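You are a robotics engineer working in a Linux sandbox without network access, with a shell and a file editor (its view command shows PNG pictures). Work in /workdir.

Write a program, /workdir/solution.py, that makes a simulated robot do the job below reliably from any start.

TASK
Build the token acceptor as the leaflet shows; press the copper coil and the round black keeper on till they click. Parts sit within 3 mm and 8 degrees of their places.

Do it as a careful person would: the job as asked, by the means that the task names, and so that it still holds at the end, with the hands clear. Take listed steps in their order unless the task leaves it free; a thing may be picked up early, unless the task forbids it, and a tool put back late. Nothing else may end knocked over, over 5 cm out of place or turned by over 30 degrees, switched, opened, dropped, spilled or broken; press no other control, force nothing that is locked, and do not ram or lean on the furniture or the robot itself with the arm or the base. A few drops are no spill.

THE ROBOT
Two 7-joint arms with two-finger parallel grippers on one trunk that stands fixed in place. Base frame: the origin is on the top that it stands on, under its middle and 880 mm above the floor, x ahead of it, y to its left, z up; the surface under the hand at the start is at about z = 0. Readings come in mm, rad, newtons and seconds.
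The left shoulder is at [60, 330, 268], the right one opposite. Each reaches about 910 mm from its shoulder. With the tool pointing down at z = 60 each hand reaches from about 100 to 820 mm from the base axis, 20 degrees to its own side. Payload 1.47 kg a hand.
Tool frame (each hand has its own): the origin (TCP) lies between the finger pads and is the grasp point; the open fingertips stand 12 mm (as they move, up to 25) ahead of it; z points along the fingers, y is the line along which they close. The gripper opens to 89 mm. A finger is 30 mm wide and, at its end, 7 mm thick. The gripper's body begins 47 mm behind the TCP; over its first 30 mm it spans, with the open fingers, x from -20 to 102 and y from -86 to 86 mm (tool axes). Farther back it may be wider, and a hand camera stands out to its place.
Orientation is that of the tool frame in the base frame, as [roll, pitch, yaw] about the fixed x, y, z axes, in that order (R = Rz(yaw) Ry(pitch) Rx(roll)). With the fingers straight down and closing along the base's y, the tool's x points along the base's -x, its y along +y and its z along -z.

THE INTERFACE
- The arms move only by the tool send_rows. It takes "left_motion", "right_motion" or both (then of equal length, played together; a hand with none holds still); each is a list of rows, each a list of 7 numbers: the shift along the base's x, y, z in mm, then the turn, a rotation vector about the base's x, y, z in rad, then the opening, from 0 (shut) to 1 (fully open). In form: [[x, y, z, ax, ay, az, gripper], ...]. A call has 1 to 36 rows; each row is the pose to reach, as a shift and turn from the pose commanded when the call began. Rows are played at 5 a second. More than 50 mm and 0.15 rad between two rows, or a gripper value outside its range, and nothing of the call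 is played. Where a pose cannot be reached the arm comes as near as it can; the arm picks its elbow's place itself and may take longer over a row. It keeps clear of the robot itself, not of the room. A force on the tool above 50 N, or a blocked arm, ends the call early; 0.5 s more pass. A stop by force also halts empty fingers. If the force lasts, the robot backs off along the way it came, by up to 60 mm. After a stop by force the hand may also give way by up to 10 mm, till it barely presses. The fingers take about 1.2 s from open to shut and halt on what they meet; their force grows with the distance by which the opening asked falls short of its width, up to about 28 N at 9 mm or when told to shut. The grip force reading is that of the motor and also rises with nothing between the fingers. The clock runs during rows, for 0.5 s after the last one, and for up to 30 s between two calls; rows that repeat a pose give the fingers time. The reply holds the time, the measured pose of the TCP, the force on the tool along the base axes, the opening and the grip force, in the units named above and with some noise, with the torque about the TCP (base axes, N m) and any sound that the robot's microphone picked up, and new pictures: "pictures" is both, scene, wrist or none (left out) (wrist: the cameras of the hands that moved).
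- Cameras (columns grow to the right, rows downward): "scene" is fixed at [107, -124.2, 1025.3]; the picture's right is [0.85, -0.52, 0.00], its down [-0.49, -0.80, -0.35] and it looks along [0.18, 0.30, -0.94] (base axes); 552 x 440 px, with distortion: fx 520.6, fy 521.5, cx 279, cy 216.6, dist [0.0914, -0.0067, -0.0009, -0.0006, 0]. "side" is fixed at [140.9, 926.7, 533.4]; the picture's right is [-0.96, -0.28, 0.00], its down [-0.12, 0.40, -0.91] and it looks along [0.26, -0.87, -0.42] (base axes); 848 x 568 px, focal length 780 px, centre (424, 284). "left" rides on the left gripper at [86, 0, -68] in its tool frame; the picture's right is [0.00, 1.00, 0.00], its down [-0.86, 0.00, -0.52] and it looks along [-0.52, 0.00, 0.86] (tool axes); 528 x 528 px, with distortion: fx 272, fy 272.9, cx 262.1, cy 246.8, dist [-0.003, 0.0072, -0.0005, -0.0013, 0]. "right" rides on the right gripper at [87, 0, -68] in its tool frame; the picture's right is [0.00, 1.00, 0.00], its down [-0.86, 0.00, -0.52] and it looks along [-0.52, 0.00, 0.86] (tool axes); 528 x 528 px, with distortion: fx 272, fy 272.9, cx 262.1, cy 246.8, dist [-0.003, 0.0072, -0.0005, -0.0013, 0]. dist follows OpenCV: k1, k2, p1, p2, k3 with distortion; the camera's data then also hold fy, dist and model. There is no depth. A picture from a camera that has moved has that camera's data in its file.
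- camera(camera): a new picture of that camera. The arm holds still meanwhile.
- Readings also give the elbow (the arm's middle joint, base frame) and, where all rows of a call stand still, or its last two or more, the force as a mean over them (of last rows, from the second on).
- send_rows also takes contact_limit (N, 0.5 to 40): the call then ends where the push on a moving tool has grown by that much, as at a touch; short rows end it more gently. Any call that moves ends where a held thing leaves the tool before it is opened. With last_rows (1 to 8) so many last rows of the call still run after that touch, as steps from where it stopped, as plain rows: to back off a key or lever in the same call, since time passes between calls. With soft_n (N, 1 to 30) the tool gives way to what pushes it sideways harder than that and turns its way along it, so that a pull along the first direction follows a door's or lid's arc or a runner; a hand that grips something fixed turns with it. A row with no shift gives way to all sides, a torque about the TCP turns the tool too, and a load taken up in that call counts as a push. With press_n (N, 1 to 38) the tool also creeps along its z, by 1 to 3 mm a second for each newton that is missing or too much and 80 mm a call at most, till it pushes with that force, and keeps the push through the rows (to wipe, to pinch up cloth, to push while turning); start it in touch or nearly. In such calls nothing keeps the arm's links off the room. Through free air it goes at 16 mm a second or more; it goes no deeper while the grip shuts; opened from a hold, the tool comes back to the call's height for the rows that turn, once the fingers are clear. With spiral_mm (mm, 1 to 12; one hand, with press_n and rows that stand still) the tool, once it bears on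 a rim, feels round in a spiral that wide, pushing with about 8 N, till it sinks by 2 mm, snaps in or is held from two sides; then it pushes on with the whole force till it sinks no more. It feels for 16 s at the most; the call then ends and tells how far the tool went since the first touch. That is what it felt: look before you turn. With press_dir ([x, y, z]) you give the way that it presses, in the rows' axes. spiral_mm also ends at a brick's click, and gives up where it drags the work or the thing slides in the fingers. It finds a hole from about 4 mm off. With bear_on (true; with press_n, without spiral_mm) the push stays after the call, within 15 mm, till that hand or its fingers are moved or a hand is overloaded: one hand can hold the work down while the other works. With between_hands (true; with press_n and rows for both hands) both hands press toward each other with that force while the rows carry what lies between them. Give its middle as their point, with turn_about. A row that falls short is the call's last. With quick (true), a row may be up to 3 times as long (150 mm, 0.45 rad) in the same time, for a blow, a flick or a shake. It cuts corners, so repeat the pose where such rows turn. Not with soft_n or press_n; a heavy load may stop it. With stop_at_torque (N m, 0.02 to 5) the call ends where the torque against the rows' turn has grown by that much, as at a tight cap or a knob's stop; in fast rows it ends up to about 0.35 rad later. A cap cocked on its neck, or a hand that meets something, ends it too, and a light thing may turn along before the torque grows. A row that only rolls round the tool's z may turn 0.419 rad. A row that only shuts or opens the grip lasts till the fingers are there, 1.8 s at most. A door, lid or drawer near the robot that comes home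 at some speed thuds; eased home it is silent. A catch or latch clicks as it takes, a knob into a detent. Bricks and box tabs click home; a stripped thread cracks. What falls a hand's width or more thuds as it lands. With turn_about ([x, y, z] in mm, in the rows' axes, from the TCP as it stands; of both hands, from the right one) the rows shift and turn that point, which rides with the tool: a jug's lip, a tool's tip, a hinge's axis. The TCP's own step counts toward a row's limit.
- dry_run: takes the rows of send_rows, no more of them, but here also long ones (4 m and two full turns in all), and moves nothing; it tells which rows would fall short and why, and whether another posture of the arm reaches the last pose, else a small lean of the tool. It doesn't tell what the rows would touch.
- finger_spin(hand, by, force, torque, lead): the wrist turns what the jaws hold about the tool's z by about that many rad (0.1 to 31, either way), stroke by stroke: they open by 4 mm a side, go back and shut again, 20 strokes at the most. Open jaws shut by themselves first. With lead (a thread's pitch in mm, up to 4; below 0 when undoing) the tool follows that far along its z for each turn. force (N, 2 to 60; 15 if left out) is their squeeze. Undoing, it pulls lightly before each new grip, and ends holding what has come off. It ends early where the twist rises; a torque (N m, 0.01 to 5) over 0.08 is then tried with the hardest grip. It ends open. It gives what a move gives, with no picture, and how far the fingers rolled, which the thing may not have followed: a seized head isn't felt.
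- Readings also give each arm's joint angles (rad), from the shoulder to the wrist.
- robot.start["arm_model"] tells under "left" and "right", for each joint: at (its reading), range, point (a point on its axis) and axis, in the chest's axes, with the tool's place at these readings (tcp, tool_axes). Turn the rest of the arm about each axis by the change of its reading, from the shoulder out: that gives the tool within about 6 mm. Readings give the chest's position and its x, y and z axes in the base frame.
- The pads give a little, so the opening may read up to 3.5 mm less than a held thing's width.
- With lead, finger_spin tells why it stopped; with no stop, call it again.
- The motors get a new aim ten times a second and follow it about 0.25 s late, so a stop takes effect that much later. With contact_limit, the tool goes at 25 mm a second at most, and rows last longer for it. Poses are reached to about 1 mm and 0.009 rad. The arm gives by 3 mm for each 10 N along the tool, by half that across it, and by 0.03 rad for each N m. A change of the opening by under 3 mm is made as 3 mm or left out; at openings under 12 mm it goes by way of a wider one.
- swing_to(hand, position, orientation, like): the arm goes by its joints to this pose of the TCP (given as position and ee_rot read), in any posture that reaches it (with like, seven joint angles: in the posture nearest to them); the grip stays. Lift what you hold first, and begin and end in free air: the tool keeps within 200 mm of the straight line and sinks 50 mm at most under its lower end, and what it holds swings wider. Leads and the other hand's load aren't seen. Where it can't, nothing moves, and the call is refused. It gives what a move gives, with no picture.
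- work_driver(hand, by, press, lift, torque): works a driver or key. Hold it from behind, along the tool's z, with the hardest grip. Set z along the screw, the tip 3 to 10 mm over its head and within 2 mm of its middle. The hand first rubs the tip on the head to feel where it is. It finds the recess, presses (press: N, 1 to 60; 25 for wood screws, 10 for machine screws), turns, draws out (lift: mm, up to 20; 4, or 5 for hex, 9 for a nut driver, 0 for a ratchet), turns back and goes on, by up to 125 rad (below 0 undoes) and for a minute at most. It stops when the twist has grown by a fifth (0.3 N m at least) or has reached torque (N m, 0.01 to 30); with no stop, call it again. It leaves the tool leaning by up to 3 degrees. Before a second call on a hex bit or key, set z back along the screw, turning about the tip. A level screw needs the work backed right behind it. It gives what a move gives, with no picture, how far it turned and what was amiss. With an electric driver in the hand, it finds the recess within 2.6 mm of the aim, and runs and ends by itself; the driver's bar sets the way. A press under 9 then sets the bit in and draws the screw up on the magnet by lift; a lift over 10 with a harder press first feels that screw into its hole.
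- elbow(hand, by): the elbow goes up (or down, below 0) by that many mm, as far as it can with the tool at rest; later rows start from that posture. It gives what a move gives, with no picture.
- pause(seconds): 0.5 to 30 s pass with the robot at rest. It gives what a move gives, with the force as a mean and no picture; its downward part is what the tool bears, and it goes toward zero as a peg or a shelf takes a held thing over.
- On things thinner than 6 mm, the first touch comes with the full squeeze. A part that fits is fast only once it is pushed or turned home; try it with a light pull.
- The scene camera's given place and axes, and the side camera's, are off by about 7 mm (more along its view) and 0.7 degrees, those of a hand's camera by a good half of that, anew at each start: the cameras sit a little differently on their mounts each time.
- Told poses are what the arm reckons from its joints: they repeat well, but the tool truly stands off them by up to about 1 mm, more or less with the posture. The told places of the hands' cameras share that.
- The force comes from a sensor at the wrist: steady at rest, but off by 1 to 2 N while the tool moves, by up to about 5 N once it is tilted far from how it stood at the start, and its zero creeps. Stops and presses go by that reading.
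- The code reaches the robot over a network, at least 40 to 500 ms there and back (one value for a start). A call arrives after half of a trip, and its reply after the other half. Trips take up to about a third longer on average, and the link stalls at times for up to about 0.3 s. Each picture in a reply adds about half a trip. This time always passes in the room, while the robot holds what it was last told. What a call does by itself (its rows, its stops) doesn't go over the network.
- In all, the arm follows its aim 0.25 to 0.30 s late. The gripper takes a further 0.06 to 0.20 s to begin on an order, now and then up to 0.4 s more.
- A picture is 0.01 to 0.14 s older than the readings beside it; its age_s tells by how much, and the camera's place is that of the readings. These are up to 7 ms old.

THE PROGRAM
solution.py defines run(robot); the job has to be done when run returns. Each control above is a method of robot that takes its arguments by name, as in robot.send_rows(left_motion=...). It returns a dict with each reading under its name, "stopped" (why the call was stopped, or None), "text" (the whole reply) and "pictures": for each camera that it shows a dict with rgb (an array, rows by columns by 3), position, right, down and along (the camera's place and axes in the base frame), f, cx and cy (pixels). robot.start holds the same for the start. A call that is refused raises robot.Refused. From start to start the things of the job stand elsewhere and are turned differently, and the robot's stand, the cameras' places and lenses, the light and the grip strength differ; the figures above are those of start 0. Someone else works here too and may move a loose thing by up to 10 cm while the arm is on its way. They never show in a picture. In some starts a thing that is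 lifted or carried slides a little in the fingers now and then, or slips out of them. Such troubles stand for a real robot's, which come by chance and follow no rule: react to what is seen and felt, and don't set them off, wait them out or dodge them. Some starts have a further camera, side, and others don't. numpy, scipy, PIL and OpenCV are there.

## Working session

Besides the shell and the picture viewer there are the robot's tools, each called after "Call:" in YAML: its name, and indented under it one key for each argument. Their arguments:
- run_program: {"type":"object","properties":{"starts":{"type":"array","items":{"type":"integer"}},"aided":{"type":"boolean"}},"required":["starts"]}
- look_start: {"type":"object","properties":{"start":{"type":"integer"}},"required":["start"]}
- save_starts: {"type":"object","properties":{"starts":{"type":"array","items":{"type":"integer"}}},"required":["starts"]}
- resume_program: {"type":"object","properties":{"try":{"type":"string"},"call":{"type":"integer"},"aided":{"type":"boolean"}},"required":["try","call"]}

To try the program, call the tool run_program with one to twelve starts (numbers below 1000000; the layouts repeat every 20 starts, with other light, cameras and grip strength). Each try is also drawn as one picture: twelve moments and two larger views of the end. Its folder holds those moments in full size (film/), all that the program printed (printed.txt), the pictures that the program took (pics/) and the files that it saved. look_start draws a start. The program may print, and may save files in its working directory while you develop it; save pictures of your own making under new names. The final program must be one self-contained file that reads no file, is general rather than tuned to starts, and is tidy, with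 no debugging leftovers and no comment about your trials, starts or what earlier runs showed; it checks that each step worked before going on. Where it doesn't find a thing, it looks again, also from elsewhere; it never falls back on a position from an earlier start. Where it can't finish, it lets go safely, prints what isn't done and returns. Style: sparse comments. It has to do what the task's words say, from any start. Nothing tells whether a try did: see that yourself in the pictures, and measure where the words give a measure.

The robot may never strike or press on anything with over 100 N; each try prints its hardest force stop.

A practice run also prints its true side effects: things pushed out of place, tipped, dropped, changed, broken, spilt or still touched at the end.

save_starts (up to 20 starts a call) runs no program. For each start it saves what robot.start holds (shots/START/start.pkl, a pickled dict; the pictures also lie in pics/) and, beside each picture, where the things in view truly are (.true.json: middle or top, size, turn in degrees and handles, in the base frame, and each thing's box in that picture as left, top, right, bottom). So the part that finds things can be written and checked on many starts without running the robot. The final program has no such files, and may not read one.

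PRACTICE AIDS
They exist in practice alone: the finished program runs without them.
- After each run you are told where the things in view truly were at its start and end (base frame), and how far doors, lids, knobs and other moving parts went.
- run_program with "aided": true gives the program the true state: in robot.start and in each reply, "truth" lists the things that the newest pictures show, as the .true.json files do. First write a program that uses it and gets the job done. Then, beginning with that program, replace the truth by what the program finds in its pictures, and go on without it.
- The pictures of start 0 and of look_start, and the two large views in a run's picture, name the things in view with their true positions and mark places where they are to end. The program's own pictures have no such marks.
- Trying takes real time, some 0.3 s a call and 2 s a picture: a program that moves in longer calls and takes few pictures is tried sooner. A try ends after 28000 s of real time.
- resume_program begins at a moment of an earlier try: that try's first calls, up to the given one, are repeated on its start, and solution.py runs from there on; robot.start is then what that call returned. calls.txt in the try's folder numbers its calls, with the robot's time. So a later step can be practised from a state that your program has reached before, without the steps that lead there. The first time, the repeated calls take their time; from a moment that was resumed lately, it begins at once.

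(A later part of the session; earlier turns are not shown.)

```bash
cd /workdir && cat src/c_view.py src/d_find.py
```

```text
from b_models import *


# ---------------------------------------------------------------- pictures

def ramp(value, low, high):
    """-1 at low and beyond, 1 at high and beyond."""
    return np.clip(2 * (value - low) / (high - low) - 1, -1, 1)


def sample(image, uv, how=cv2.INTER_LINEAR):
    uv = uv.astype(np.float32)
    return cv2.remap(image, uv[..., 0], uv[..., 1], how)


def camera_pose(picture):
    u, _, v = np.linalg.svd(np.array([picture[axis] for axis in ("right", "down", "along")], float).T)
    return pose(u @ v, picture["position"])


BOARD_TINT = np.array([-0.19, -0.13])
TABLE_TINT = np.array([-0.01, -0.02])


class View:
    """A picture, where it was taken from, and the things (shape, pose) that may stand in the way."""

    def __init__(self, picture, mount=np.eye(4), blockers=()):
        self.told = camera_pose(picture)
        self.T = self.told @ mount
        self.blockers = list(blockers)
        self.focal = np.array([picture["f"], picture.get("fy", picture["f"])], float)
        self.centre = np.array([picture["cx"], picture["cy"]], float)
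        self.dist = np.array(picture.get("dist", np.zeros(5)), float)
        self.rgb = picture["rgb"].astype(np.float32)
        self.size = np.array(self.rgb.shape[1::-1])
        self.image = cv2.GaussianBlur(self.rgb, (0, 0), 0.6)
        logs = np.log(cv2.GaussianBlur(self.rgb, (0, 0), 0.8) + 8)
        self.tint = logs[..., ::2] - logs[..., 1:2]
        self.light = logs.mean(2)
        self.maps = {}

    @property
    def eye(self):
        return self.T[:3, 3]

    def pixels(self, local):
        xy = local[..., :2] / np.maximum(local[..., 2:], 5)
        near = np.clip(xy, -1.2, 1.2)
        x, y = near[..., 0], near[..., 1]
        r2 = x * x + y * y
        k1, k2, p1, p2, k3 = self.dist
        bend = np.stack([2 * p1 * x * y + p2 * (r2 + 2 * x * x), p1 * (r2 + 2 * y * y) + 2 * p2 * x * y], -1)
        return (xy + near * (r2 * (k1 + r2 * (k2 + r2 * k3)))[..., None] + bend) * self.focal + self.centre

    def project(self, points):
        return self.pixels(carry(inv(self.T), points))

    def rays(self, uv):
        local = np.concatenate([(uv - self.centre) / self.focal, np.ones(uv.shape[:-1] + (1,))], -1)
        for _ in range(2):
            local[..., :2] += (uv - self.pixels(local * 10)) / self.focal
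        return local @ self.T[:3, :3].T

    def on_level(self, uv, height):
        way = self.rays(uv)
        return self.eye + way * ((height - self.eye[2]) / np.minimum(way[..., 2:], -1e-3))

    def scale(self, point):
        """Pixels for a millimetre at a point."""
        return self.focal[0] / max((point - self.eye) @ self.T[:3, 2], 5)

    def shows(self, points, margin=4):
        uv = self.project(points)
        return ((uv > margin) & (uv < self.size - 1 - margin)).all(-1)

    def blocked(self, points, own=None):
        hidden = np.zeros(len(points), bool)
        for shape, T in self.blockers:
            if shape is not own:
                hidden |= shape.hides(carry(inv(T), points), carry(inv(T), self.eye), 0.4)
        return hidden

    def cover(self, shape, T, solids=None, grow=0, corner=(0, 0), size=None):
        """The pixels that a shape covers."""
        mask = np.zeros(tuple((self.size if size is None else size)[::-1]), np.uint8)
        local = inv(self.T) @ T
        for index in range(len(shape.hulls)) if solids is None else solids:
            points = carry(local, shape.hulls[index])
            if points[:, 2].max() > 20:
                hull = cv2.convexHull(np.round((self.pixels(points) - corner) * 16).astype(np.int32))
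                cv2.fillConvexPoly(mask, hull, 1, shift=4)
        return (cv2.dilate(mask, np.ones((2 * grow + 1,) * 2, np.uint8)) if grow else mask) > 0

    def segment(self, bench):
        """Score each pixel from -1 to 1 for each of the parts' colours; 0 where nothing can be told."""
        grid = np.stack(np.meshgrid(*(np.arange(n, dtype=float) for n in self.size // 2)), -1) * 2 + 0.5
        spots = [cv2.resize(carry(inv(bench.board), self.on_level(grid, z)).astype(np.float32), tuple(self.size))
                 for z in (0, BOARD_TOP)]
        beyond = [(np.abs(spot[..., :2] - BOARD.centre[0, :2]) - BOARD.half[0, :2]).max(2) for spot in spots]
        board, table = beyond[1] < -1.5, np.minimum(*beyond) > 1.5
        unknown = np.zeros_like(board)
        for shape, T in self.blockers:
            if shape is not CHASSIS:
                unknown |= self.cover(shape, T, grow=2)
        chassis = self.cover(CHASSIS, bench.chassis, grow=3)
        fittings = self.cover(CHASSIS, bench.chassis, range(FIRST_PIN, len(CHASSIS.hulls)), grow=2)
        deck = cv2.erode(self.cover(DECK, bench.chassis).astype(np.uint8), np.ones((5, 5), np.uint8)) > 0
        deck &= ~fittings & ~self.cover(CHASSIS, bench.chassis, WALLS, grow=3)
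        bare = in_field(spots[0], bench.board) & ~unknown & ~chassis
        self.clear = bare | chassis & ~unknown
        casts = np.r_[self.tint[board & bare][::7] - BOARD_TINT, self.tint[table & bare][::21] - TABLE_TINT]
        a, b = np.moveaxis(self.tint - (np.median(casts, 0) if len(casts) > 50 else 0), 2, 0)
        window = cv2.getStructuringElement(cv2.MORPH_RECT, (41, 41))
        around = cv2.resize(cv2.morphologyEx(cv2.GaussianBlur(self.light, (0, 0), 1.5)[::2, ::2], cv2.MORPH_CLOSE, window),
                            tuple(self.size))
        grey = np.minimum(ramp(a + 0.7 * b, -0.24, -0.06), ramp(np.hypot(a, b), 0.32, 0.16))
        dark = ramp(around - self.light + 0.55 * (board & ~chassis), 0.3, 0.7)
        black = np.minimum(grey, dark)
        copper = np.minimum.reduce([ramp(a, 0.02, 0.16), ramp(-b - 0.25 * a, -0.04, 0.08), ramp(a + 0.4 * b, -0.08, 0.04)])
        maps = {"black": black, "copper": copper, "coil": np.maximum(black, copper),
                "yellow": np.minimum.reduce([ramp(-b, 0.16, 0.3), ramp(a, -0.12, 0.04), ramp(-b - 1.2 * a, -0.05, 0.08)]),
                "red": np.minimum(ramp(a, 0.12, 0.36), ramp(0.4 * a + b, -0.08, 0.04)),
                "blue": np.minimum(ramp(b, 0.06, 0.24), ramp(b - a, 0.2, 0.4)),
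                "teal": np.minimum.reduce([ramp(b - a, 0.16, 0.38), ramp(a, -0.15, -0.35), ramp(0.4 * a + b, 0.05, -0.05)])}
        for colour, score in maps.items():
            doubt = unknown | fittings if colour == "yellow" else unknown
            if colour in ("black", "copper", "coil"):
                doubt = unknown | np.where(chassis, ~deck, (beyond[0] < 1.5) & (beyond[1] > -1.5))
            self.maps[colour] = np.where(doubt & ((score > 0) | unknown), 0, score).astype(np.float32)
        return self


def in_field(points, frame):
    """Whether points in the board's frame lie on the free part of the table, where loose parts are looked for."""
    x, y = points[..., 0], points[..., 1]
    base = carry(frame, points)
    feet = np.minimum(np.hypot(base[..., 0] - 60, np.abs(base[..., 1]) - 330), np.hypot(base[..., 0], base[..., 1]))
    return (x > -200) & (x < 232) & (np.abs(y) < 350) & (feet > 72)


# ---------------------------------------------------------------- fitting shapes to pictures

class Trace:
    """The edges of a shape as a view should show them; local is the shape's pose from the camera."""

    def __init__(self, view, shape, local):
        self.view, self.shape, self.local = view, shape, local
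        self.eye = inv(local)[:3, 3]
        points, tangents, face_a, face_b, owners = shape.outline(self.eye)
        seen = carry(local, points)
        uv = view.pixels(seen)
        keep = (seen[:, 2] > 20) & ((uv > 4) & (uv < view.size - 5)).all(1)
        keep[keep] = ~shape.hides(points[keep], self.eye)
        keep[keep] = ~view.blocked(carry(view.T, seen[keep]), shape)
        step = view.pixels(carry(local, points + 0.1 * tangents)) - uv
        keep &= np.linalg.norm(step, axis=1) > 0.03
        self.points, self.owners, self.uv, self.along = points[keep], owners[keep], uv[keep], unit(step[keep])
        self.outward = unit(face_a + face_b)[keep]
        across = self.along[:, ::-1] * [1, -1]
        outer = view.pixels(carry(local, self.points + 0.1 * self.outward)) - self.uv
        self.across = across * np.where((across * outer).sum(1) < 0, -1, 1)[:, None]
        sight = self.eye - self.points
        self.turning = (face_a[keep] * sight).sum(1) * (face_b[keep] * sight).sum(1) < 0

    def _profiles(self, image, steps, how=cv2.INTER_LINEAR):
        line = self.uv[:, None] + self.across[:, None] * steps[:, None]
        return sum(sample(image, line + side * self.along[:, None], how) for side in (-0.7, 0, 0.7)) / 3

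    def to_edges(self, reach):
        """For each sample, how far across it the picture has an edge, and the weight of that."""
        steps = np.arange(-reach - 1, reach + 1.01, 0.5)
        profiles = self._profiles(self.view.image, steps, cv2.INTER_CUBIC)
        slope = np.linalg.norm(profiles[:, 2:] - profiles[:, :-2], axis=2)
        peaks = (slope[:, 1:-1] >= slope[:, 2:]) & (slope[:, 1:-1] > slope[:, :-2])
        merit = peaks * np.sqrt(slope[:, 1:-1]) * np.exp(-0.5 * (steps[2:-2] / (0.6 * reach)) ** 2)
        best, rows = merit.argmax(1) + 1, np.arange(len(merit))
        before, peak, after = (slope[rows, best + k] for k in (-1, 0, 1))
        shift = steps[best + 1] + 0.25 * (before - after) / np.minimum(before - 2 * peak + after, -1e-6)
        between = self.uv[None] - self.uv[:, None]
        beside, ahead = (np.abs((between * way[:, None]).sum(2)) for way in (self.across, self.along))
        crowded = ((beside > 0.6) & (beside < 2.8) & (ahead < 0.7 * beside + 1) & (beside > 0.8 * ahead)
                   & (np.abs(self.along @ self.along.T) > 0.8)).any(1)
        self.trust = np.where(crowded, 0.15, 1.0)
        return np.clip(shift, -reach, reach), np.clip((peak - 3) / 10, 0, 1) * (merit.max(1) > 0) * self.trust

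    def to_contour(self, reach, colour):
        """The same for the border of a coloured patch, along the shape's silhouette."""
        patch = np.r_[self.shape.painted(colour), False]
        past = self.view.rays(self.uv + 1.5 * self.across) @ (self.view.T @ self.local)[:3, :3]
        outer = self.turning & patch[self.owners] & ~patch[self.shape.first_hit(self.eye, past)[0]]
        steps = np.arange(-reach - 2, reach + 2.01, 0.5)
        gain = np.cumsum(self._profiles(self.view.maps[colour], steps), 1) / 2
        inner = np.arange(4, len(steps) - 4)
        contrast = np.minimum(gain[:, inner] - gain[:, inner - 4], gain[:, inner] - gain[:, inner + 4]) / 2
        best = (contrast - 0.4 * np.abs(steps[inner]) / reach).argmax(1)
        return steps[inner][best] + 0.25, np.clip(1.6 * contrast[np.arange(len(best)), best], 0, 1) * outer

    def support(self, slack, inner):
        """How much edge the picture bears out, and how much is sought; inner weighs the edges off the silhouette."""
        if len(self.uv) < 5:
            return 0.0, 0.0
        shift, weight = self.to_edges(2)
        share = np.where(self.turning, 1, inner)
        return share @ (np.sqrt(weight * self.trust) * np.exp(-0.5 * (shift / slack) ** 2)), share @ self.trust


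def adjust(terms, spread, stages, start=None):
    """Find the numbers that bring edges onto pictures.

    terms: (view, shape, function from the numbers to the shape's pose from the camera); spread: how far each
    number is expected from 0; stages: (reach in pixels, colour whose patch is fitted or None for plain edges).
    """
    spread = np.asarray(spread, float)
    x = np.zeros(len(spread)) if start is None else start
    for reach, colour in stages:
        misses, weights, slopes = [], [], []
        for view, shape, local in terms:
            trace = Trace(view, shape, local(x))
            if len(trace.uv) < 5:
                continue
            shift, weight = trace.to_contour(reach, colour) if colour else trace.to_edges(reach)
            moved = np.array([carry(local(x + step), trace.points) for step in 1e-4 * np.eye(len(x))])
            slopes.append(((view.pixels(moved) - trace.uv) * trace.across).sum(2).T / 1e-4)
            misses.append(shift)
            weights.append(weight)
        if not misses:
            break
        miss, weight, slope = np.concatenate(misses), np.concatenate(weights), np.concatenate(slopes)
        noise = 0.6 + 0.25 * reach
        step = np.zeros(len(x))
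        for tolerance in np.geomspace(reach, max(0.35, reach / 5), 6):
            trust = weight / (1 + ((miss - slope @ step) / tolerance) ** 2) / noise ** 2
            step = np.linalg.solve(slope.T @ (slope * trust[:, None]) + np.diag(spread ** -2),
                                   slope.T @ (trust * miss) - x / spread ** 2)
        x = x + step
    return x


def edge_stages(*reaches):
    return [(reach, None) for reach in reaches]


def edge_support(views, shape, T, slack=0.7, inner=1.0):
    found, sought = np.sum([Trace(view, shape, inv(view.T) @ T).support(slack, inner) for view in views], 0)
    return found / max(sought, 10)


def slid(frame, x):
    return nudged(frame, np.array([x[0], x[1], 0, 0, 0, x[2]]))


def find_board(views):
    """The chassis' frame, roughly: where a green oblong with a gap for the chassis fits the pictures best."""
    cell = 4.0
    x, y = np.meshgrid(np.arange(-40, 720, cell), np.arange(-640, 640, cell), indexing="ij")
    points = np.stack([x, y, np.full_like(x, BOARD_TOP)], -1)
    votes, count = 0, 0
    for view in views:
        green = ramp(-view.tint.sum(2), 0.08, 0.3) * (np.abs(view.tint).max(2) < 0.45)
        for shape, T in view.blockers:
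            green[view.cover(shape, T, grow=2)] = 0
        seen = view.shows(points)
        votes, count = votes + sample(green, view.project(points)) * seen, count + seen
    top = (votes / np.maximum(count, 1)).astype(np.float32)
    u, v = np.meshgrid(np.arange(-60, 76) * cell, np.arange(-70, 71) * cell, indexing="ij")
    best = -np.inf, None
    for yaw in np.arange(-30, 31, 2):
        local = np.stack([u, v, np.zeros_like(u)], -1) @ turn(Z, yaw)
        beyond = (np.abs(local - BOARD.centre[0]) - BOARD.half[0])[..., :2].max(2)
        gap = (np.abs(local[..., 0]) < 55) & (np.abs(local[..., 1]) < 78)
        pattern = np.where(beyond < 0, np.where(gap, -1, 1), np.where(beyond < 20, -1, 0)).astype(np.float32)
        _, score, _, (j, i) = cv2.minMaxLoc(cv2.matchTemplate(top, pattern, cv2.TM_CCORR))
        if score > best[0]:
            best = score, seat(x[i + 60, 0], y[0, j + 70], 0, yaw)
    return best[1]


def calibrate(views, frame):
    """How the camera truly sits on its hand, and the chassis' frame, from views with the wrist turned."""
    def term(index):
        wander = slice(9 + 3 * index, 12 + 3 * index)
        return lambda x: inv(shifted(views[index].told, x[wander]) @ nudged(np.eye(4), x[3:9])) @ slid(frame, x)

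    spread = [20, 20, 0.1] + [4, 4, 6] + [0.012] * 3 + [0.2] * 3 * len(views)
    x = None
    for shapes, reaches in (((CHASSIS, BOARD), (14, 14, 10, 8, 6)), ((CHASSIS,), (4, 3, 2, 2))):
        terms = [(view, shape, term(index)) for index, view in enumerate(views) for shape in shapes]
        x = adjust(terms, spread, edge_stages(*reaches), x)
    return nudged(np.eye(4), x[3:9]), slid(frame, x)


def sighted(view, frame):
    """The chassis' frame as this view shows it; the arm stands off its reckoning differently in each posture."""
    back = inv(view.T)
    x = adjust([(view, CHASSIS, lambda x: back @ slid(frame, x))], (5, 5, 0.05), edge_stages(12, 9, 6, 4))
    found = []
    for start, doubt in ((frame, 0), (slid(frame, x), 0.03)):
        T = nudged(start, adjust([(view, CHASSIS, lambda x: back @ nudged(start, x))],
                                 (1, 1, 0.3, 0.002, 0.002, 0.006), edge_stages(4, 3, 2, 2)))
        found.append((edge_support([view], CHASSIS, T) - doubt, T))
    return max(found, key=lambda pair: pair[0])
from c_view import *
from z_dev import note  # DEV


# ---------------------------------------------------------------- finding the parts

def levels(part):
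    """The heights that a part may lie at: on the acceptor, on the board or on the table."""
    return PLATE_TOP if part in ON_TOP else DECK_TOP, BOARD_TOP, 0.0


def ground(part, points, bench):
    within = [(np.abs(carry(inv(T), points) - shape.centre[0]) < shape.half[0])[..., :2].all(-1)
              for shape, T in ((DECK, bench.chassis), (BOARD, bench.board))]
    return np.select(within, levels(part)[:2], 0.0)


def patches(part, views, bench):
    """Places where the views show a patch of about the part's colour and size."""
    groups = []
    for view in views:
        mask = cv2.morphologyEx(((view.maps[part.colour] > 0.45) & view.clear).astype(np.uint8), cv2.MORPH_OPEN,
                                np.ones((5, 5), np.uint8))
        _, _, boxes, middles = cv2.connectedComponentsWithStats(mask)
        for area, uv in zip(boxes[1:, cv2.CC_STAT_AREA], middles[1:]):
            for level in levels(part):
                point = view.on_level(uv, level + (11 if part is PLATE else 7))
                if ground(part, point, bench) >= level:
                    break
            if 0.35 < area / view.scale(point) ** 2 / part.area < 6:
                group = next((g for g in groups if np.linalg.norm((g[0] - point)[:2]) < 14), None)
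                groups.append([point]) if group is None else group.append(point)
    return [np.median(group, 0) for group in sorted(groups, key=len, reverse=True)]


def resting_turns(part, point, bench):
    """The ways that a part may lie at a point, each with the number of the face that it lies on."""
    local = carry(inv(bench.board), point)
    to_rim = np.abs(np.abs(local - BOARD.centre[0]) - BOARD.half[0])[:2]
    leans = [np.eye(3)]
    if to_rim.min() < part.shape.radius + 3 and part is not PLATE:
        k = to_rim.argmin()
        outward = bench.board[:3, k] * np.sign(local[k] - BOARD.centre[0, k])
        leans.append(turn(np.cross(Z, outward), 24))
    turns, known = [], np.zeros((0, 3 if part.is_round else 9))
    for lean, (face, up), yaw in itertools.product(leans, enumerate([Z] if part is PLATE else [Z, -Z, Y, -Y, X, -X]),
                                                   range(0, 360, 15)):
        R = lean @ turn(Z, yaw) @ aligning(up, Z)
        twins = np.array([(R @ twin[:3, :3])[:, 2 if part.is_round else slice(None)].ravel() for twin in part.alike])
        if not (np.abs(known - twins[0]).max(1) < 0.02).any():
            turns.append((face, R))
            known = np.r_[known, twins]
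    return turns


def guesses(part, views, point, bench):
    """Poses near point whose silhouettes match the part's patch best."""
    turns = resting_turns(part, point, bench)
    hulls = [part.shape.hulls[k] - part.middle for k in part.patch]
    extent = max(np.linalg.norm(hull, axis=1).max() for hull in hulls)
    rotations = np.array([R for _, R in turns])
    scores, normal, target = np.zeros(len(turns)), np.zeros((len(turns), 3, 3)), np.zeros((len(turns), 3))
    for view in views:
        zoom = min(1.0, max(1.0, 14 / extent) / view.scale(point))
        half = int(1.25 * extent * view.scale(point) * zoom) + 4
        slack = int((7 + 0.25 * extent) * view.scale(point) * zoom) + 1
        middle = view.project(point)
        steps = np.arange(-half - slack, half + slack + 1) / zoom
        window = sample(view.maps[part.colour], np.stack(np.meshgrid(steps, steps), -1) + middle)
        outlines = [np.round(((view.project(np.einsum("nij,pj->npi", rotations, hull) + point) - middle) * zoom + half) * 16)
                    .astype(np.int32) for hull in hulls]
        found = np.zeros((len(turns), 2))
        for n in range(len(turns)):
            inside = np.zeros((2 * half + 1,) * 2, np.uint8)
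            for outline in outlines:
                cv2.fillConvexPoly(inside, cv2.convexHull(outline[n]), 1, shift=4)
            ring = cv2.dilate(inside, np.ones((5, 5), np.uint8)) - inside
            pattern = (inside / max(inside.sum(), 1) - ring / max(ring.sum(), 1)).astype(np.float32)
            _, score, _, found[n] = cv2.minMaxLoc(cv2.matchTemplate(window, pattern, cv2.TM_CCORR))
            scores[n] += score
        way = unit(view.rays(middle + (found - slack) / zoom))
        across = np.eye(3) - way[:, :, None] * way[:, None, :]
        normal += across
        target += across @ view.eye
    normal += 0.01 * np.eye(3)
    centres = np.linalg.solve(normal, (target + 0.01 * point)[..., None])[..., 0]
    chosen, faces = [], set()
    for n in np.argsort(-scores):
        face, R = turns[n]
        T = pose(R, centres[n] - R @ part.middle)
        new_face = face not in faces and scores[n] > 0.8 * scores.max()
        if (len(chosen) < 4 or new_face) and all(apart(part.nearest(T, P), P)[1] > 20 for P in chosen):
            chosen.append(T)
            faces.add(face)
    return chosen


def refine(part, views, T, spread, axes=np.eye(3), reach=6):
    """Fit the part's pose to the views; spread is how far it may be off, along and about the given axes."""
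    centre = part.centre(T)

    def moved(x):
        R = Rotation.from_rotvec(axes @ x[3:]).as_matrix()
        return pose(R @ T[:3, :3], centre + axes @ x[:3] + R @ (T[:3, 3] - centre))

    terms = [(view, part.shape, lambda x, back=inv(view.T): back @ moved(x)) for view in views]
    coarse = [(r, part.colour) for r in (reach, 0.75 * reach, 0.5 * reach) if r >= 3]
    return moved(adjust(terms, spread, coarse + edge_stages(*(6, 5, 4) * (part is PLATE), 3, 2.5, 2, 1.5)))


def colour_marks(part, view, T):
    """How well the part's patch, its trimmings and its holes show: sums and weights for each."""
    shape, marks = part.shape, np.zeros((3, 2))
    corners = view.project(carry(T, np.vstack([shape.hulls[k] for k, own in enumerate(shape.colour) if own])))
    low, high = corners.min(0) - 6, corners.max(0) + 6
    pitch = max(1.0, np.sqrt(np.prod(high - low) / 3000))
    uv = np.stack(np.meshgrid(*(np.arange(a, b, pitch) for a, b in zip(low, high))), -1)
    eye = carry(inv(T), view.eye)
    solid = shape.first_hit(eye, view.rays(uv).reshape(-1, 3) @ T[:3, :3])[0].reshape(uv.shape[:2])
    inside = np.r_[shape.painted(part.colour), False][solid]
    if inside.sum() < 8:
        return marks
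    outside = ndimage.distance_transform_edt(~inside) * pitch
    shown = sample(view.maps[part.colour], uv)
    marks[0] = (shown[inside].mean() - shown[(outside > 1.4) & (outside < 5)].mean()) / 2, 1
    for colour in set(shape.colour) - {None, part.colour, "black"}:
        trim = np.r_[shape.painted(colour), False][solid]
        weight = min(1.0, trim.sum() * pitch ** 2 / 25)
        marks[1] += (weight * sample(view.maps[colour], uv)[trim].mean(), weight) if weight else 0
    for x, y, radius, z, side in shape.holes if part is not PLATE else ():
        middle = np.array([x, y, z])
        weight = np.clip(2.5 * side * unit(eye - middle)[2] - 0.4, 0, 1)
        if weight and view.shows(carry(T, middle)) and not view.blocked(carry(T, [middle]))[0]:
            core, rim = (sample(view.light, view.project(carry(T, middle + share * radius * circle(12)))[None]).mean()
                         for share in (0.45, 1.45))
            marks[2] += weight * ramp(rim - core, 0.0, 0.35), weight
    return marks


def likeness(part, views, T):
    """About 1 where the views show the part in pose T, and under SURE where they do not."""
    marks = sum(colour_marks(part, view, T) for view in views)
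    patch, trim, holes = marks[:, 0] / np.maximum(marks[:, 1], 1)
    return 0.6 * edge_support(views, part.shape, T) + 0.45 * patch + 0.08 * trim + 0.08 * holes


SURE = 0.62
LOOSE, FLAT = (6, 6, 4, 0.25, 0.25, 0.25), (6, 6, 0.5, 0.004, 0.004, 0.25)


def float_height(part, T, bench):
    """How far the part's lowest point is over what lies under it."""
    points = carry(T, part.shape.edges[0])
    return (points[:, 2] - ground(part, points, bench)).min()


def laid_flat(part, T, bench):
    """T tipped onto the nearest face and let down."""
    up = T[2, :3]
    face = np.round(unit(up * (np.abs(up) == np.abs(up).max())))
    if part.is_round and not face[2]:
        face = unit(up * [1, 1, 0])
    R = aligning(T[:3, :3] @ face, Z) @ T[:3, :3]
    flat = pose(R, part.centre(T) - R @ part.middle)
    bottom = carry(flat, part.shape.edges[0])[:, 2].min()
    return shifted(flat, Z * (ground(part, flat[:3, 3], bench) - bottom))


def locate(part, views, point, bench):
    """The likeliest pose of the part near point, and its likeness."""
    views = [view for view in views
             if view.shows(point, 10) and not view.blocked(point + 14 * unit(view.eye - point)[None])[0]]
    views = sorted(views, key=lambda view: -view.scale(point))[:3]

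    def fits(guess):
        loose = refine(part, views, guess, LOOSE)
        flat = refine(part, views, laid_flat(part, guess if part is PLATE else loose, bench), FLAT)
        return [(likeness(part, views, T) - doubt - 0.03 * np.clip(abs(float_height(part, T, bench)) - 2, 0, 4), T)
                for T, doubt in ((loose, 0.05), (flat, 0.0))]

    if not views:
        return 0.0, None
    found = [fit for guess in guesses(part, views, point, bench) for fit in fits(guess)]
    score, T = max(found, key=lambda pair: pair[0])
    if score > 0.5 and part in (ROCKER, SWITCH, PLATE, KEEPER):
        for R in HALF_TURNS[2:] if part is PLATE else HALF_TURNS[:1]:
            found += fits(T @ pose(R, part.middle - R @ part.middle))
    return max(found, key=lambda pair: pair[0])


def overlap(part, T, other, other_pose):
    return other.shape.distance(carry(inv(other_pose), [part.centre(T)]))[0] < 4


def identify(parts, views, bench, least=0.45):
    """Where the views show these parts; a patch goes to the part that fits it best."""
    fits, plain = [], {}
    for part in sorted(parts, key=lambda part: part.colour == "black"):
        for point in patches(part, views, bench)[:12]:
            if not any(other.shape.distance(carry(inv(T), [point]))[0] < 3 for other, T in plain.items() if other is not PLATE):
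                score, T = locate(part, views, point, bench)
                fits.append((score, T, part))
                if score > 0.74:
                    plain[part] = T
                    break
    found = {}
    for score, T, part in sorted(fits, key=lambda fit: -fit[0]):
        if score > least and part not in found and not any(overlap(part, T, *other) for other in found.items()):
            found[part] = T
    identify.fits = fits  # DEV
    return found


def pose_in_hand(part, view, at, held):
    """The part's pose in the tool, which is at at; held is how it was taken, but it may have slid and tipped since."""
    def fitted(start, spread):
        T = refine(part, [view], at @ start, spread, at[:3, :3], 0)
        return edge_support([view], part.shape, T, 1.1, 0.5), inv(at) @ T

    found = [fitted(held, (0.15, 0.3, 1.0, 0.01, 0.012, 0.02))]
    note("in hand", found[0][0], offset(found[0][1], held))  # DEV
    if found[0][0] < 0.72:
        pivot = pose(p=part.centre(held) * [0, 1, 1])
        for slide, degrees in itertools.product((-2.5, 0, 2.5, 5, 7.5, 10), (0, -7, 7, -15, 15, -25, 25)):
            start = shifted(pivot @ pose(turn(Y, degrees)) @ inv(pivot) @ held, -slide * at[2, :3])
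            score, T = fitted(start, (0.5, 0.3, 1.5, 0.01, 0.04, 0.02))
            found.append((score - 0.1 - 0.004 * apart(T, held)[1], T))
        note("slid?", max(f[0] for f in found[1:]), offset(max(found[1:], key=lambda f: f[0])[1], held))  # DEV
    return max(found, key=lambda pair: pair[0])[1]
```

```bash
cd /workdir && cat src/f_plan.py; cat tools/ed.py tools/v.py
```

```text
from d_find import *
from e_hand import *


# ---------------------------------------------------------------- choosing how to take a part and where to put it

NEVER = 1e3
RELEASE = 3.5


class Relief:
    """A height map of things (shape, pose), a cell to the millimetre, for finding room for the hand."""

    CORNER, CELLS = np.array([-200.0, -800.0]), np.array([1000, 1600])

    def __init__(self, things):
        self.top = np.zeros(self.CELLS, np.float32)
        hulls = [carry(T, hull) for shape, T in things for hull in shape.hulls]
        for hull in sorted(hulls, key=lambda hull: hull[:, 2].max()):
            outline = cv2.convexHull(np.round((hull[:, :2] - self.CORNER)[:, ::-1] * 16).astype(np.int32))
            cv2.fillConvexPoly(self.top, outline, float(hull[:, 2].max()), shift=4)
        self.levels = [(cv2.dilate(self.top, cv2.getStructuringElement(cv2.MORPH_ELLIPSE, (2 * side + 1,) * 2)) + over, cost)
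                       for side, over, cost in ((0, 0.8, NEVER), (1, 1.4, 3.0), (3, 2.0, 1.2), (7, 2.0, 0.4))]
        self.ceiling = cv2.dilate(self.levels[-1][0], np.ones((61, 61), np.uint8)).ravel()

    def cells(self, points):
        index = np.clip(np.round(points[..., :2] - self.CORNER).astype(int), 0, self.CELLS - 1)
        return index[..., 0] * self.CELLS[1] + index[..., 1]

    def crowding(self, R, positions, *gaps):
        """The cost of the hand's nearness to things, for each position of the TCP."""
        points = np.vstack([underside(R, gap) for gap in gaps])
        centre = np.r_[(positions.min(0) + positions.max(0))[:2] / 2, positions[:, 2].min()]
        points = positions[:, None] + points[points[:, 2] + centre[2] < self.ceiling[self.cells(points + centre)]]
        cells = self.cells(points)
        return sum(cost * (points[..., 2] < level.ravel()[cells]).any(1) for level, cost in self.levels)

    def level_spots(self, points, radius):
        """Those of the points with bare level ground all around, put down on it."""
        window = np.ones((2 * int(radius) + 1,) * 2, np.uint8)
        high, low = (spread(self.top, window).ravel()[self.cells(points)] for spread in (cv2.dilate, cv2.erode))
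        return np.c_[points[:, :2], high][(high - low < 0.5) & (high < BOARD_TOP + 0.5)]


def underside(R, gap):
    points, normals = gripper(gap, True).skin
    return points[normals @ R[2] < -0.005] @ R.T


def pad_places(part, R, width):
    """Where the pads may close on the part with the tool turned by R in the part's frame: TCPs and costs."""
    extent = (part.shape.corners - part.middle) @ R
    x = np.arange(np.floor(extent[:, 0].min()), extent[:, 0].max() + 1)
    z = np.arange(np.floor(extent[:, 2].min()), extent[:, 2].max() + 1, 0.5)
    x, z = (grid.ravel() for grid in np.meshgrid(x, z))
    enter, leave = part.shape.spans(part.middle + np.outer(x, R[:, 0]) + np.outer(z, R[:, 2]), R[:, 1])
    met = enter < leave
    solid = met.any(1)
    x, z = x[solid], z[solid]
    near, far = np.where(met, enter, np.inf).min(1)[solid], np.where(met, leave, -np.inf).max(1)[solid]
    reach = min(25.0, np.abs(x).max() + 9)
    steps = np.arange(-24, 25, 4.0 if part.is_round else 1.0 if part is ROCKER else 2.0), np.arange(z.max() + 2.5, z.min() + 4.4, -1.0)
    along, tip = (grid.ravel() for grid in np.meshgrid(*steps))
    along, tip = along[np.abs(along) <= reach], tip[np.abs(along) <= reach]
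    beside, beyond = np.abs(x - along[:, None]), z - tip[:, None]
    swept = (beside < 16.2) & (beyond < 1.8)
    low, high = np.where(swept, near, 1e3).min(1), np.where(swept, far, -1e3).max(1)
    touch = (beside < 14.5) & (beyond < -0.9) & (near < low[:, None] + 0.7) & (far > high[:, None] - 0.7)
    count = np.maximum(touch.sum(1), 1)
    mean_x, mean_z = touch @ x / count, touch @ z / count
    spread_x, spread_z = (np.sqrt(np.maximum(touch @ v ** 2 / count - mean ** 2, 0.01)) for v, mean in ((x, mean_x), (z, mean_z)))
    cost = ((3.2 / np.hypot(spread_x, spread_z)) ** 2 + (2.2 / spread_z) ** 2 + (np.hypot(mean_x, mean_z) / 10) ** 2
            + ((mean_x - along) / 10) ** 2)
    good = (np.abs(high - low - width) < 0.8) & (count > 12) & (cost < 9)
    return part.middle + np.c_[along, (low + high) / 2, tip - fingertip(width)][good] @ R.T, cost[good]


def strain(hand, T):
    """The cost of a tool pose to the arm."""
    twist, fold, lean = abs(hand.twist(T)), hand.fold(T), angle(T[:3, 2], -Z)
    if twist > 148 or fold < 98:
        return NEVER
    return (twist / 105) ** 4 + (max(0.0, 140 - fold) / 16) ** 2 + (lean / 25) ** 2


def off_upright(part, R):
    return min(angle(R @ twin[:3, 2], Z) for twin in part.alike)


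class Plan:
    """A way to take a part: the tool's pose at the pick, the part's pose in the tool, the tool's pose at letting go."""

    def __init__(self, cost, hand, pick, held, width, gap, release, final):
        self.cost, self.hand, self.pick, self.held = cost, hand, pick, held
        self.width, self.gap, self.release, self.final = width, gap, release, final


class Planner:
    def __init__(self, part, T, bench, relief, hands):
        if part.is_round and angle(T[:3, 2], Z) % 177 > 3:
            side = unit(np.cross(Z, T[:3, 2]))
            T = pose(np.c_[np.cross(side, T[:3, 2]), side, T[:3, 2]], T[:3, 3])
        self.part, self.T, self.bench, self.relief, self.hands = part, T, bench, relief, hands
        self.picks = list(self._picks())

    def _picks(self):
        """Tool turns that reach the part, each with its TCPs, their costs and the openings to come with."""
        part, T = self.part, self.T
        for (axis, width), sign in itertools.product(part.grips, (1, -1)):
            closing = sign * T[:3, :3] @ axis
            if abs(closing[2]) > 0.62:
                continue
            down = unit(closing[2] * closing - Z)
            level = np.c_[np.cross(closing, down), closing, down]
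            up = -level.T @ max((T[:3, :3] @ twin[:3, 2] for twin in part.alike), key=lambda way: way[2])
            square = np.degrees(np.arctan2(up[0], up[2]))
            tilts = [square] if abs(square) < 42 else []
            for tilt in tilts + [tilt for tilt in (0, -12, -24, 12, 24) if not tilts or abs(tilt - square) > 5]:
                R = level @ turn(Y, tilt)
                if min(strain(hand, pose(R, part.centre(T) - 20 * R[:, 2])) for hand in self.hands) >= NEVER:
                    continue
                places, costs = pad_places(part, T[:3, :3].T @ R, width)
                places, costs = carry(T, places), costs + 5 * (width > 30)
                if not len(places):
                    continue
                gaps = np.minimum(width + np.array([15, 9, 5]), WIDEST)
                room = np.array([self.relief.crowding(R, places, width, gap) + extra for gap, extra in zip(gaps, (0, 0.7, 2.5))])
                costs = costs + room.min(0) + self.relief.crowding(R, places - 22 * R[:, 2], gaps[0]) * (down @ R[:, 2] < 0.99)
                if costs.min() < NEVER:
                    good = costs < NEVER
                    yield R, places[good], costs[good], width, gaps[room.argmin(0)][good]

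    def _seats(self):
        seated = self.bench.seat(self.part)
        yaws = range(0, 360, 30) if self.part.is_round else [0]
        return [seated @ pose(turn(Z, yaw)) @ twin for yaw in yaws for twin in self.part.alike]

    def direct(self):
        """Plans that take the part to its place."""
        plans = []
        for R, places, costs, width, gaps in self.picks:
            for goal in self._seats():
                motion = goal @ inv(self.T)
                turned, ends = motion[:3, :3] @ R, carry(motion, places)
                lean = angle(turned[:, 2], -Z)
                best = costs.argmin()
                efforts = [strain(hand, pose(R, places[best])) + strain(hand, pose(turned, ends[best])) + extra
                           for hand, extra in self.hands.items()] if lean < 27 else [NEVER]
                if min(efforts) >= NEVER:
                    continue
                blocked = self.relief.crowding(turned, ends, width + RELEASE) >= NEVER
                total = costs + self.relief.crowding(turned, ends, width) + NEVER * blocked + (lean / 8) ** 2
                n = total.argmin()
                pick = pose(R, places[n])
                plans += [Plan(total[n] + effort, hand, pick, inv(pick) @ self.T, width, gaps[n], motion @ pick, True)
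                          for hand, effort in zip(self.hands, efforts) if total[n] + effort < NEVER]
        return sorted(plans, key=lambda plan: plan.cost)

    def _outlook(self, hand, R, spot):
        """The cost of the work that is left when the part is let go at spot, turned by R."""
        part, bearing = self.part, hand.bearing(spot)
        off = off_upright(part, R)
        if off < 36:
            seated = self.bench.seat(part)
            wanted = pose(turn(Z, bearing - hand.bearing(seated[:3, 3])) @ seated[:3, :3])
            return (off / 15) ** 2 + (apart(part.nearest(pose(R), wanted), wanted)[1] / 110) ** 2
        if off > 126:
            return 70.0
        ways = [R @ twin[:3, 2] for twin in part.alike if abs((R @ twin[:3, 2])[2]) < 0.6]
        aside = min((abs(wrapped(np.degrees(np.arctan2(way[1], way[0])) - bearing)) for way in ways), default=180)
        return 35 + ((off - 90) / 15) ** 2 + (aside / 80) ** 2

    def _releases(self, hand, R, held):
        """Tool turns for putting the part down, as (twist, tilt): as it lay, levelled, or tipped over."""
        flat = turn(Z, -heading_of(pose(R))) @ R
        turns = [(twist, flat) for twist in range(-120, 121, 30)] if off_upright(self.part, R @ held) > 8 else []
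        if off_upright(self.part, R @ held) < 45:
            up = max((R @ held @ twin[:3, 2] for twin in self.part.alike), key=lambda way: way[2])
            levelled = aligning(up, Z) @ R
            turns = [(twist, turn(Z, -heading_of(pose(levelled))) @ levelled) for twist in range(-120, 121, 30)]
        else:
            turns += [(-hand.sign * twist, tool((0, 0, 0), 0, tilt)[:3, :3]) for twist in (90, 65, 110) for tilt in (44, 52, 59)]
        return turns

    def aside(self):
        """Plans that put the part down on a free spot, turned so that it is easier to take."""
        part, options = self.part, []
        grid = np.stack(np.meshgrid(np.arange(-70, 150, 15), np.arange(-300, 301, 15), [0]), -1).reshape(-1, 3)
        extent = np.linalg.norm(part.shape.corners - part.middle, axis=1).max()
        spots = np.vstack([np.c_[found, np.full(len(found), cost)] for margin, cost in ((30, 0), (16, 1.5), (3, 5))
                           for found in [self.relief.level_spots(carry(self.bench.board, grid), extent + margin)]])
        for (R, places, costs, width, gaps), (hand, extra) in itertools.product(self.picks, self.hands.items()):
            effort = strain(hand, pose(R, places[costs.argmin()])) + extra
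            if effort >= NEVER:
                continue
            held = R.T @ self.T[:3, :3]
            outline = (carry(self.T, part.shape.corners)[None] - places[:, None]) @ R
            for twist, level in self._releases(hand, R, held):
                lowest = (outline @ level[2]).min(1)
                drop = np.maximum(0, lowest - underside(level, width)[:, 2].min() + 2.2)
                total = costs + (drop / 3) ** 2
                n = total.argmin()
                outlook = self._outlook(hand, turn(Z, twist) @ level @ held, hand.shoulder + X)
                options.append((total[n] + effort + outlook + (twist / 130) ** 2 + max(0, angle(level[:, 2], -Z) - 44) / 12,
                                hand, pose(R, places[n]), width, gaps[n], twist, level, drop[n] - lowest[n]))
        plans = []
        for cost, hand, pick, width, gap, twist, level, height in sorted(options, key=lambda option: option[0])[:14]:
            reach = np.linalg.norm(spots[:, :2] - hand.shoulder[:2], axis=1)
            costs = (spots[:, 3] + ((reach - 340) / 70) ** 2 + np.linalg.norm(spots[:, :2] - pick[:2, 3], axis=1) / 400
                     + np.maximum(0, carry(inv(self.bench.board), spots[:, :3])[:, 0] - 95) / 10)
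            held, found = inv(pick) @ self.T, []
            for n in np.argsort(costs)[:60]:
                R = turn(Z, hand.bearing(spots[n]) + twist) @ level
                release = pose(R, spots[n, :3] - R @ part.centre(held) * [1, 1, 0] + height * Z)
                room = self.relief.crowding(R, release[None, :3, 3], width, min(width + 14, WIDEST))[0]
                if room < NEVER and hand.fold(release) > 150 and hand.wrist(release)[0] < 420:
                    found.append(Plan(cost + costs[n] + room, hand, pick, held, width, gap, release, False))
            plans += sorted(found, key=lambda plan: plan.cost)[:2]
        return sorted(plans, key=lambda plan: plan.cost)
def sub(p,*pairs):
    s=open(p).read()
    for a,b in pairs:
        assert s.count(a)>=1,(p,a); s=s.replace(a,b)
    open(p,'w').write(s)
def between(p,a,b,new):
    s=open(p).read(); i=s.index(a); j=s.index(b,i) if b else len(s); open(p,'w').write(s[:i]+new+s[j:])
from off import *
# v.py RUN n,n,n [x0 y0 x1 y1 scale]
run=sys.argv[1]; box_=tuple(map(int,sys.argv[3:7])) or (130,130,400,380); sc=float(sys.argv[7]) if len(sys.argv)>7 else 1.6
ims=[]
for n in sys.argv[2].split(','):
    e=pickle.load(open(f'/workdir/runs/{run}/views/{int(n):03d}.pkl','rb'))
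    v=View(e['pic'],e['mount']); im=draw(v,[],box_,sc); cv2.putText(im,n,(4,16),0,0.6,(255,255,255),2); ims.append(im)
sheet(ims,max(1,1500//ims[0].shape[1]))
```

```bash
cd /workdir && ls runs runs/013* | head -30; grep -h -E "touch|press" runs/013*/log.txt | head -20; grep -h -B1 -A1 "heard" runs/013*/texts.txt | cut -c1-200 | head -40
```

```text
runs:
002_start0
003_start0
004_start0
004_start14
005_start0
006_start5
007_start5
008_start5
009_start0
009_start1
009_start10
009_start2
009_start3
009_start4
009_start6
009_start7
009_start8
009_start9
010_start5
011_start11
011_start12
011_start13
011_start14
011_start15
011_start16
011_start17
011_start18
011_start19
012_start12
204 504s p54 touch [-0.1 -0.1  0.9][-0.2  0.  -0.1]
205 506s p54 press 20 [ 0.4  0.  -0.3][-0.2  0.1 -0.1] (-5.70 -7.00 19.20) 0, 564.0] | right joints allow a turn about the tool's z of: [4.014, -2.967] | chest position: [-0.0, -0.1, 267.9] | chest axes: [[1.0, 0.0, 0.0002], [0.0, 1.0, -0.0001], [-0.0002, 0.0001, 1.0]] | heard: snap (stopped text t left_position left_ee_rot left_ft_force left_mean force left_ft_torque left_finger_gap left_grip_force left_joint angles left_elbow right_position right_ee_rot right_ft_force right_mean force right_ft_torque right_finger_gap right_grip_force right_joint angles right_elbow right joints allow a turn about the tool's z of chest position chest axes heard truth pictures)
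206 508s p54 press 38 [ 0.6  0.  -0.4][-0.3  0.2  0.1] (-12.20 -14.10 38.40)  [66.0, -363.0, 564.0] | right joints allow a turn about the tool's z of: [3.84, -2.967] | chest position: [-0.1, -0.1, 267.9] | chest axes: [[1.0, 0.0, 0.0004], [0.0, 1.0, -0.0001], [-0.0004, 0.0001, 1.0]] (stopped text t left_position left_ee_rot left_ft_force left_mean force left_ft_torque left_finger_gap left_grip_force left_joint angles left_elbow right_position right_ee_rot right_ft_force right_mean force right_ft_torque right_finger_gap right_grip_force right_joint angles right_elbow right joints allow a turn about the tool's z of chest position chest axes truth pictures)
149 338s p42 touch [-0.3 -0.   1.2][0.3 0.  0. ]
150 340s p42 press 20 [-0.2  0.1 -0.1][0.3 0.1 0. ] (-5.40 9.20 19.30) llow a turn about the tool's z of: [2.618, -3.491] | chest position: [0.2, -0.1, 267.9] | chest axes: [[1.0, 0.0, 0.0002], [0.0, 1.0, 0.0], [-0.0002, 0.0, 1.0]] | head pan, tilt: [-0.105, 1.107] | heard: snap (stopped text t left_position left_ee_rot left_ft_force left_mean force left_ft_torque left_finger_gap left_grip_force left_joint angles left_elbow right_position right_ee_rot right_ft_force right_mean force right_ft_torque right_finger_gap right_grip_force right_joint angles right_elbow left joints allow a turn about the tool's z of chest position chest axes head pan, tilt heard truth pictures)
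151 342s p42 press 38 [ 0.   0.1 -0.1][0.4 0.3 0.1] (-10.40 16.50 37.30) eft joints allow a turn about the tool's z of: [2.618, -4.189] | chest position: [0.1, -0.1, 267.9] | chest axes: [[1.0, 0.0, 0.0004], [0.0, 1.0, 0.0], [-0.0004, 0.0, 1.0]] | head pan, tilt: [-0.105, 1.107] (stopped text t left_position left_ee_rot left_ft_force left_mean force left_ft_torque left_finger_gap left_grip_force left_joint angles left_elbow right_position right_ee_rot right_ft_force right_mean force right_ft_torque right_finger_gap right_grip_force right_joint angles right_elbow left joints allow a turn about the tool's z of chest position chest axes head pan, tilt truth pictures)
chest axes: [[1.0, 0.0, 0.0002], [0.0, 1.0, -0.0001], [-0.0002, 0.0001, 1.0]]
heard: snap
--- 206 send_rows {'press_n': 38, 'press_dir': [0, 0, -1]}
--
chest axes: [[1.0, 0.0, 0.0], [0.0, 1.0, 0.0], [0.0, 0.0, 1.0]]
heard: pop
--- 225 send_rows {}
--
chest axes: [[1.0, 0.0, 0.0], [0.0, 1.0, 0.0], [0.0, 0.0, 1.0]]
heard: snap
stopped in row 2 (right hand): it sank and bears again, or is held from two sides; the commanded pose is now the measured one
--
chest axes: [[1.0, 0.0, 0.0], [0.0, 1.0, 0.0], [0.0, 0.0, 1.0]]
heard: pop
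--- 347 send_rows {}
--
head pan, tilt: [-0.105, 1.107]
heard: snap
--- 151 send_rows {'press_n': 38, 'press_dir': [0, 0, -1]}
```

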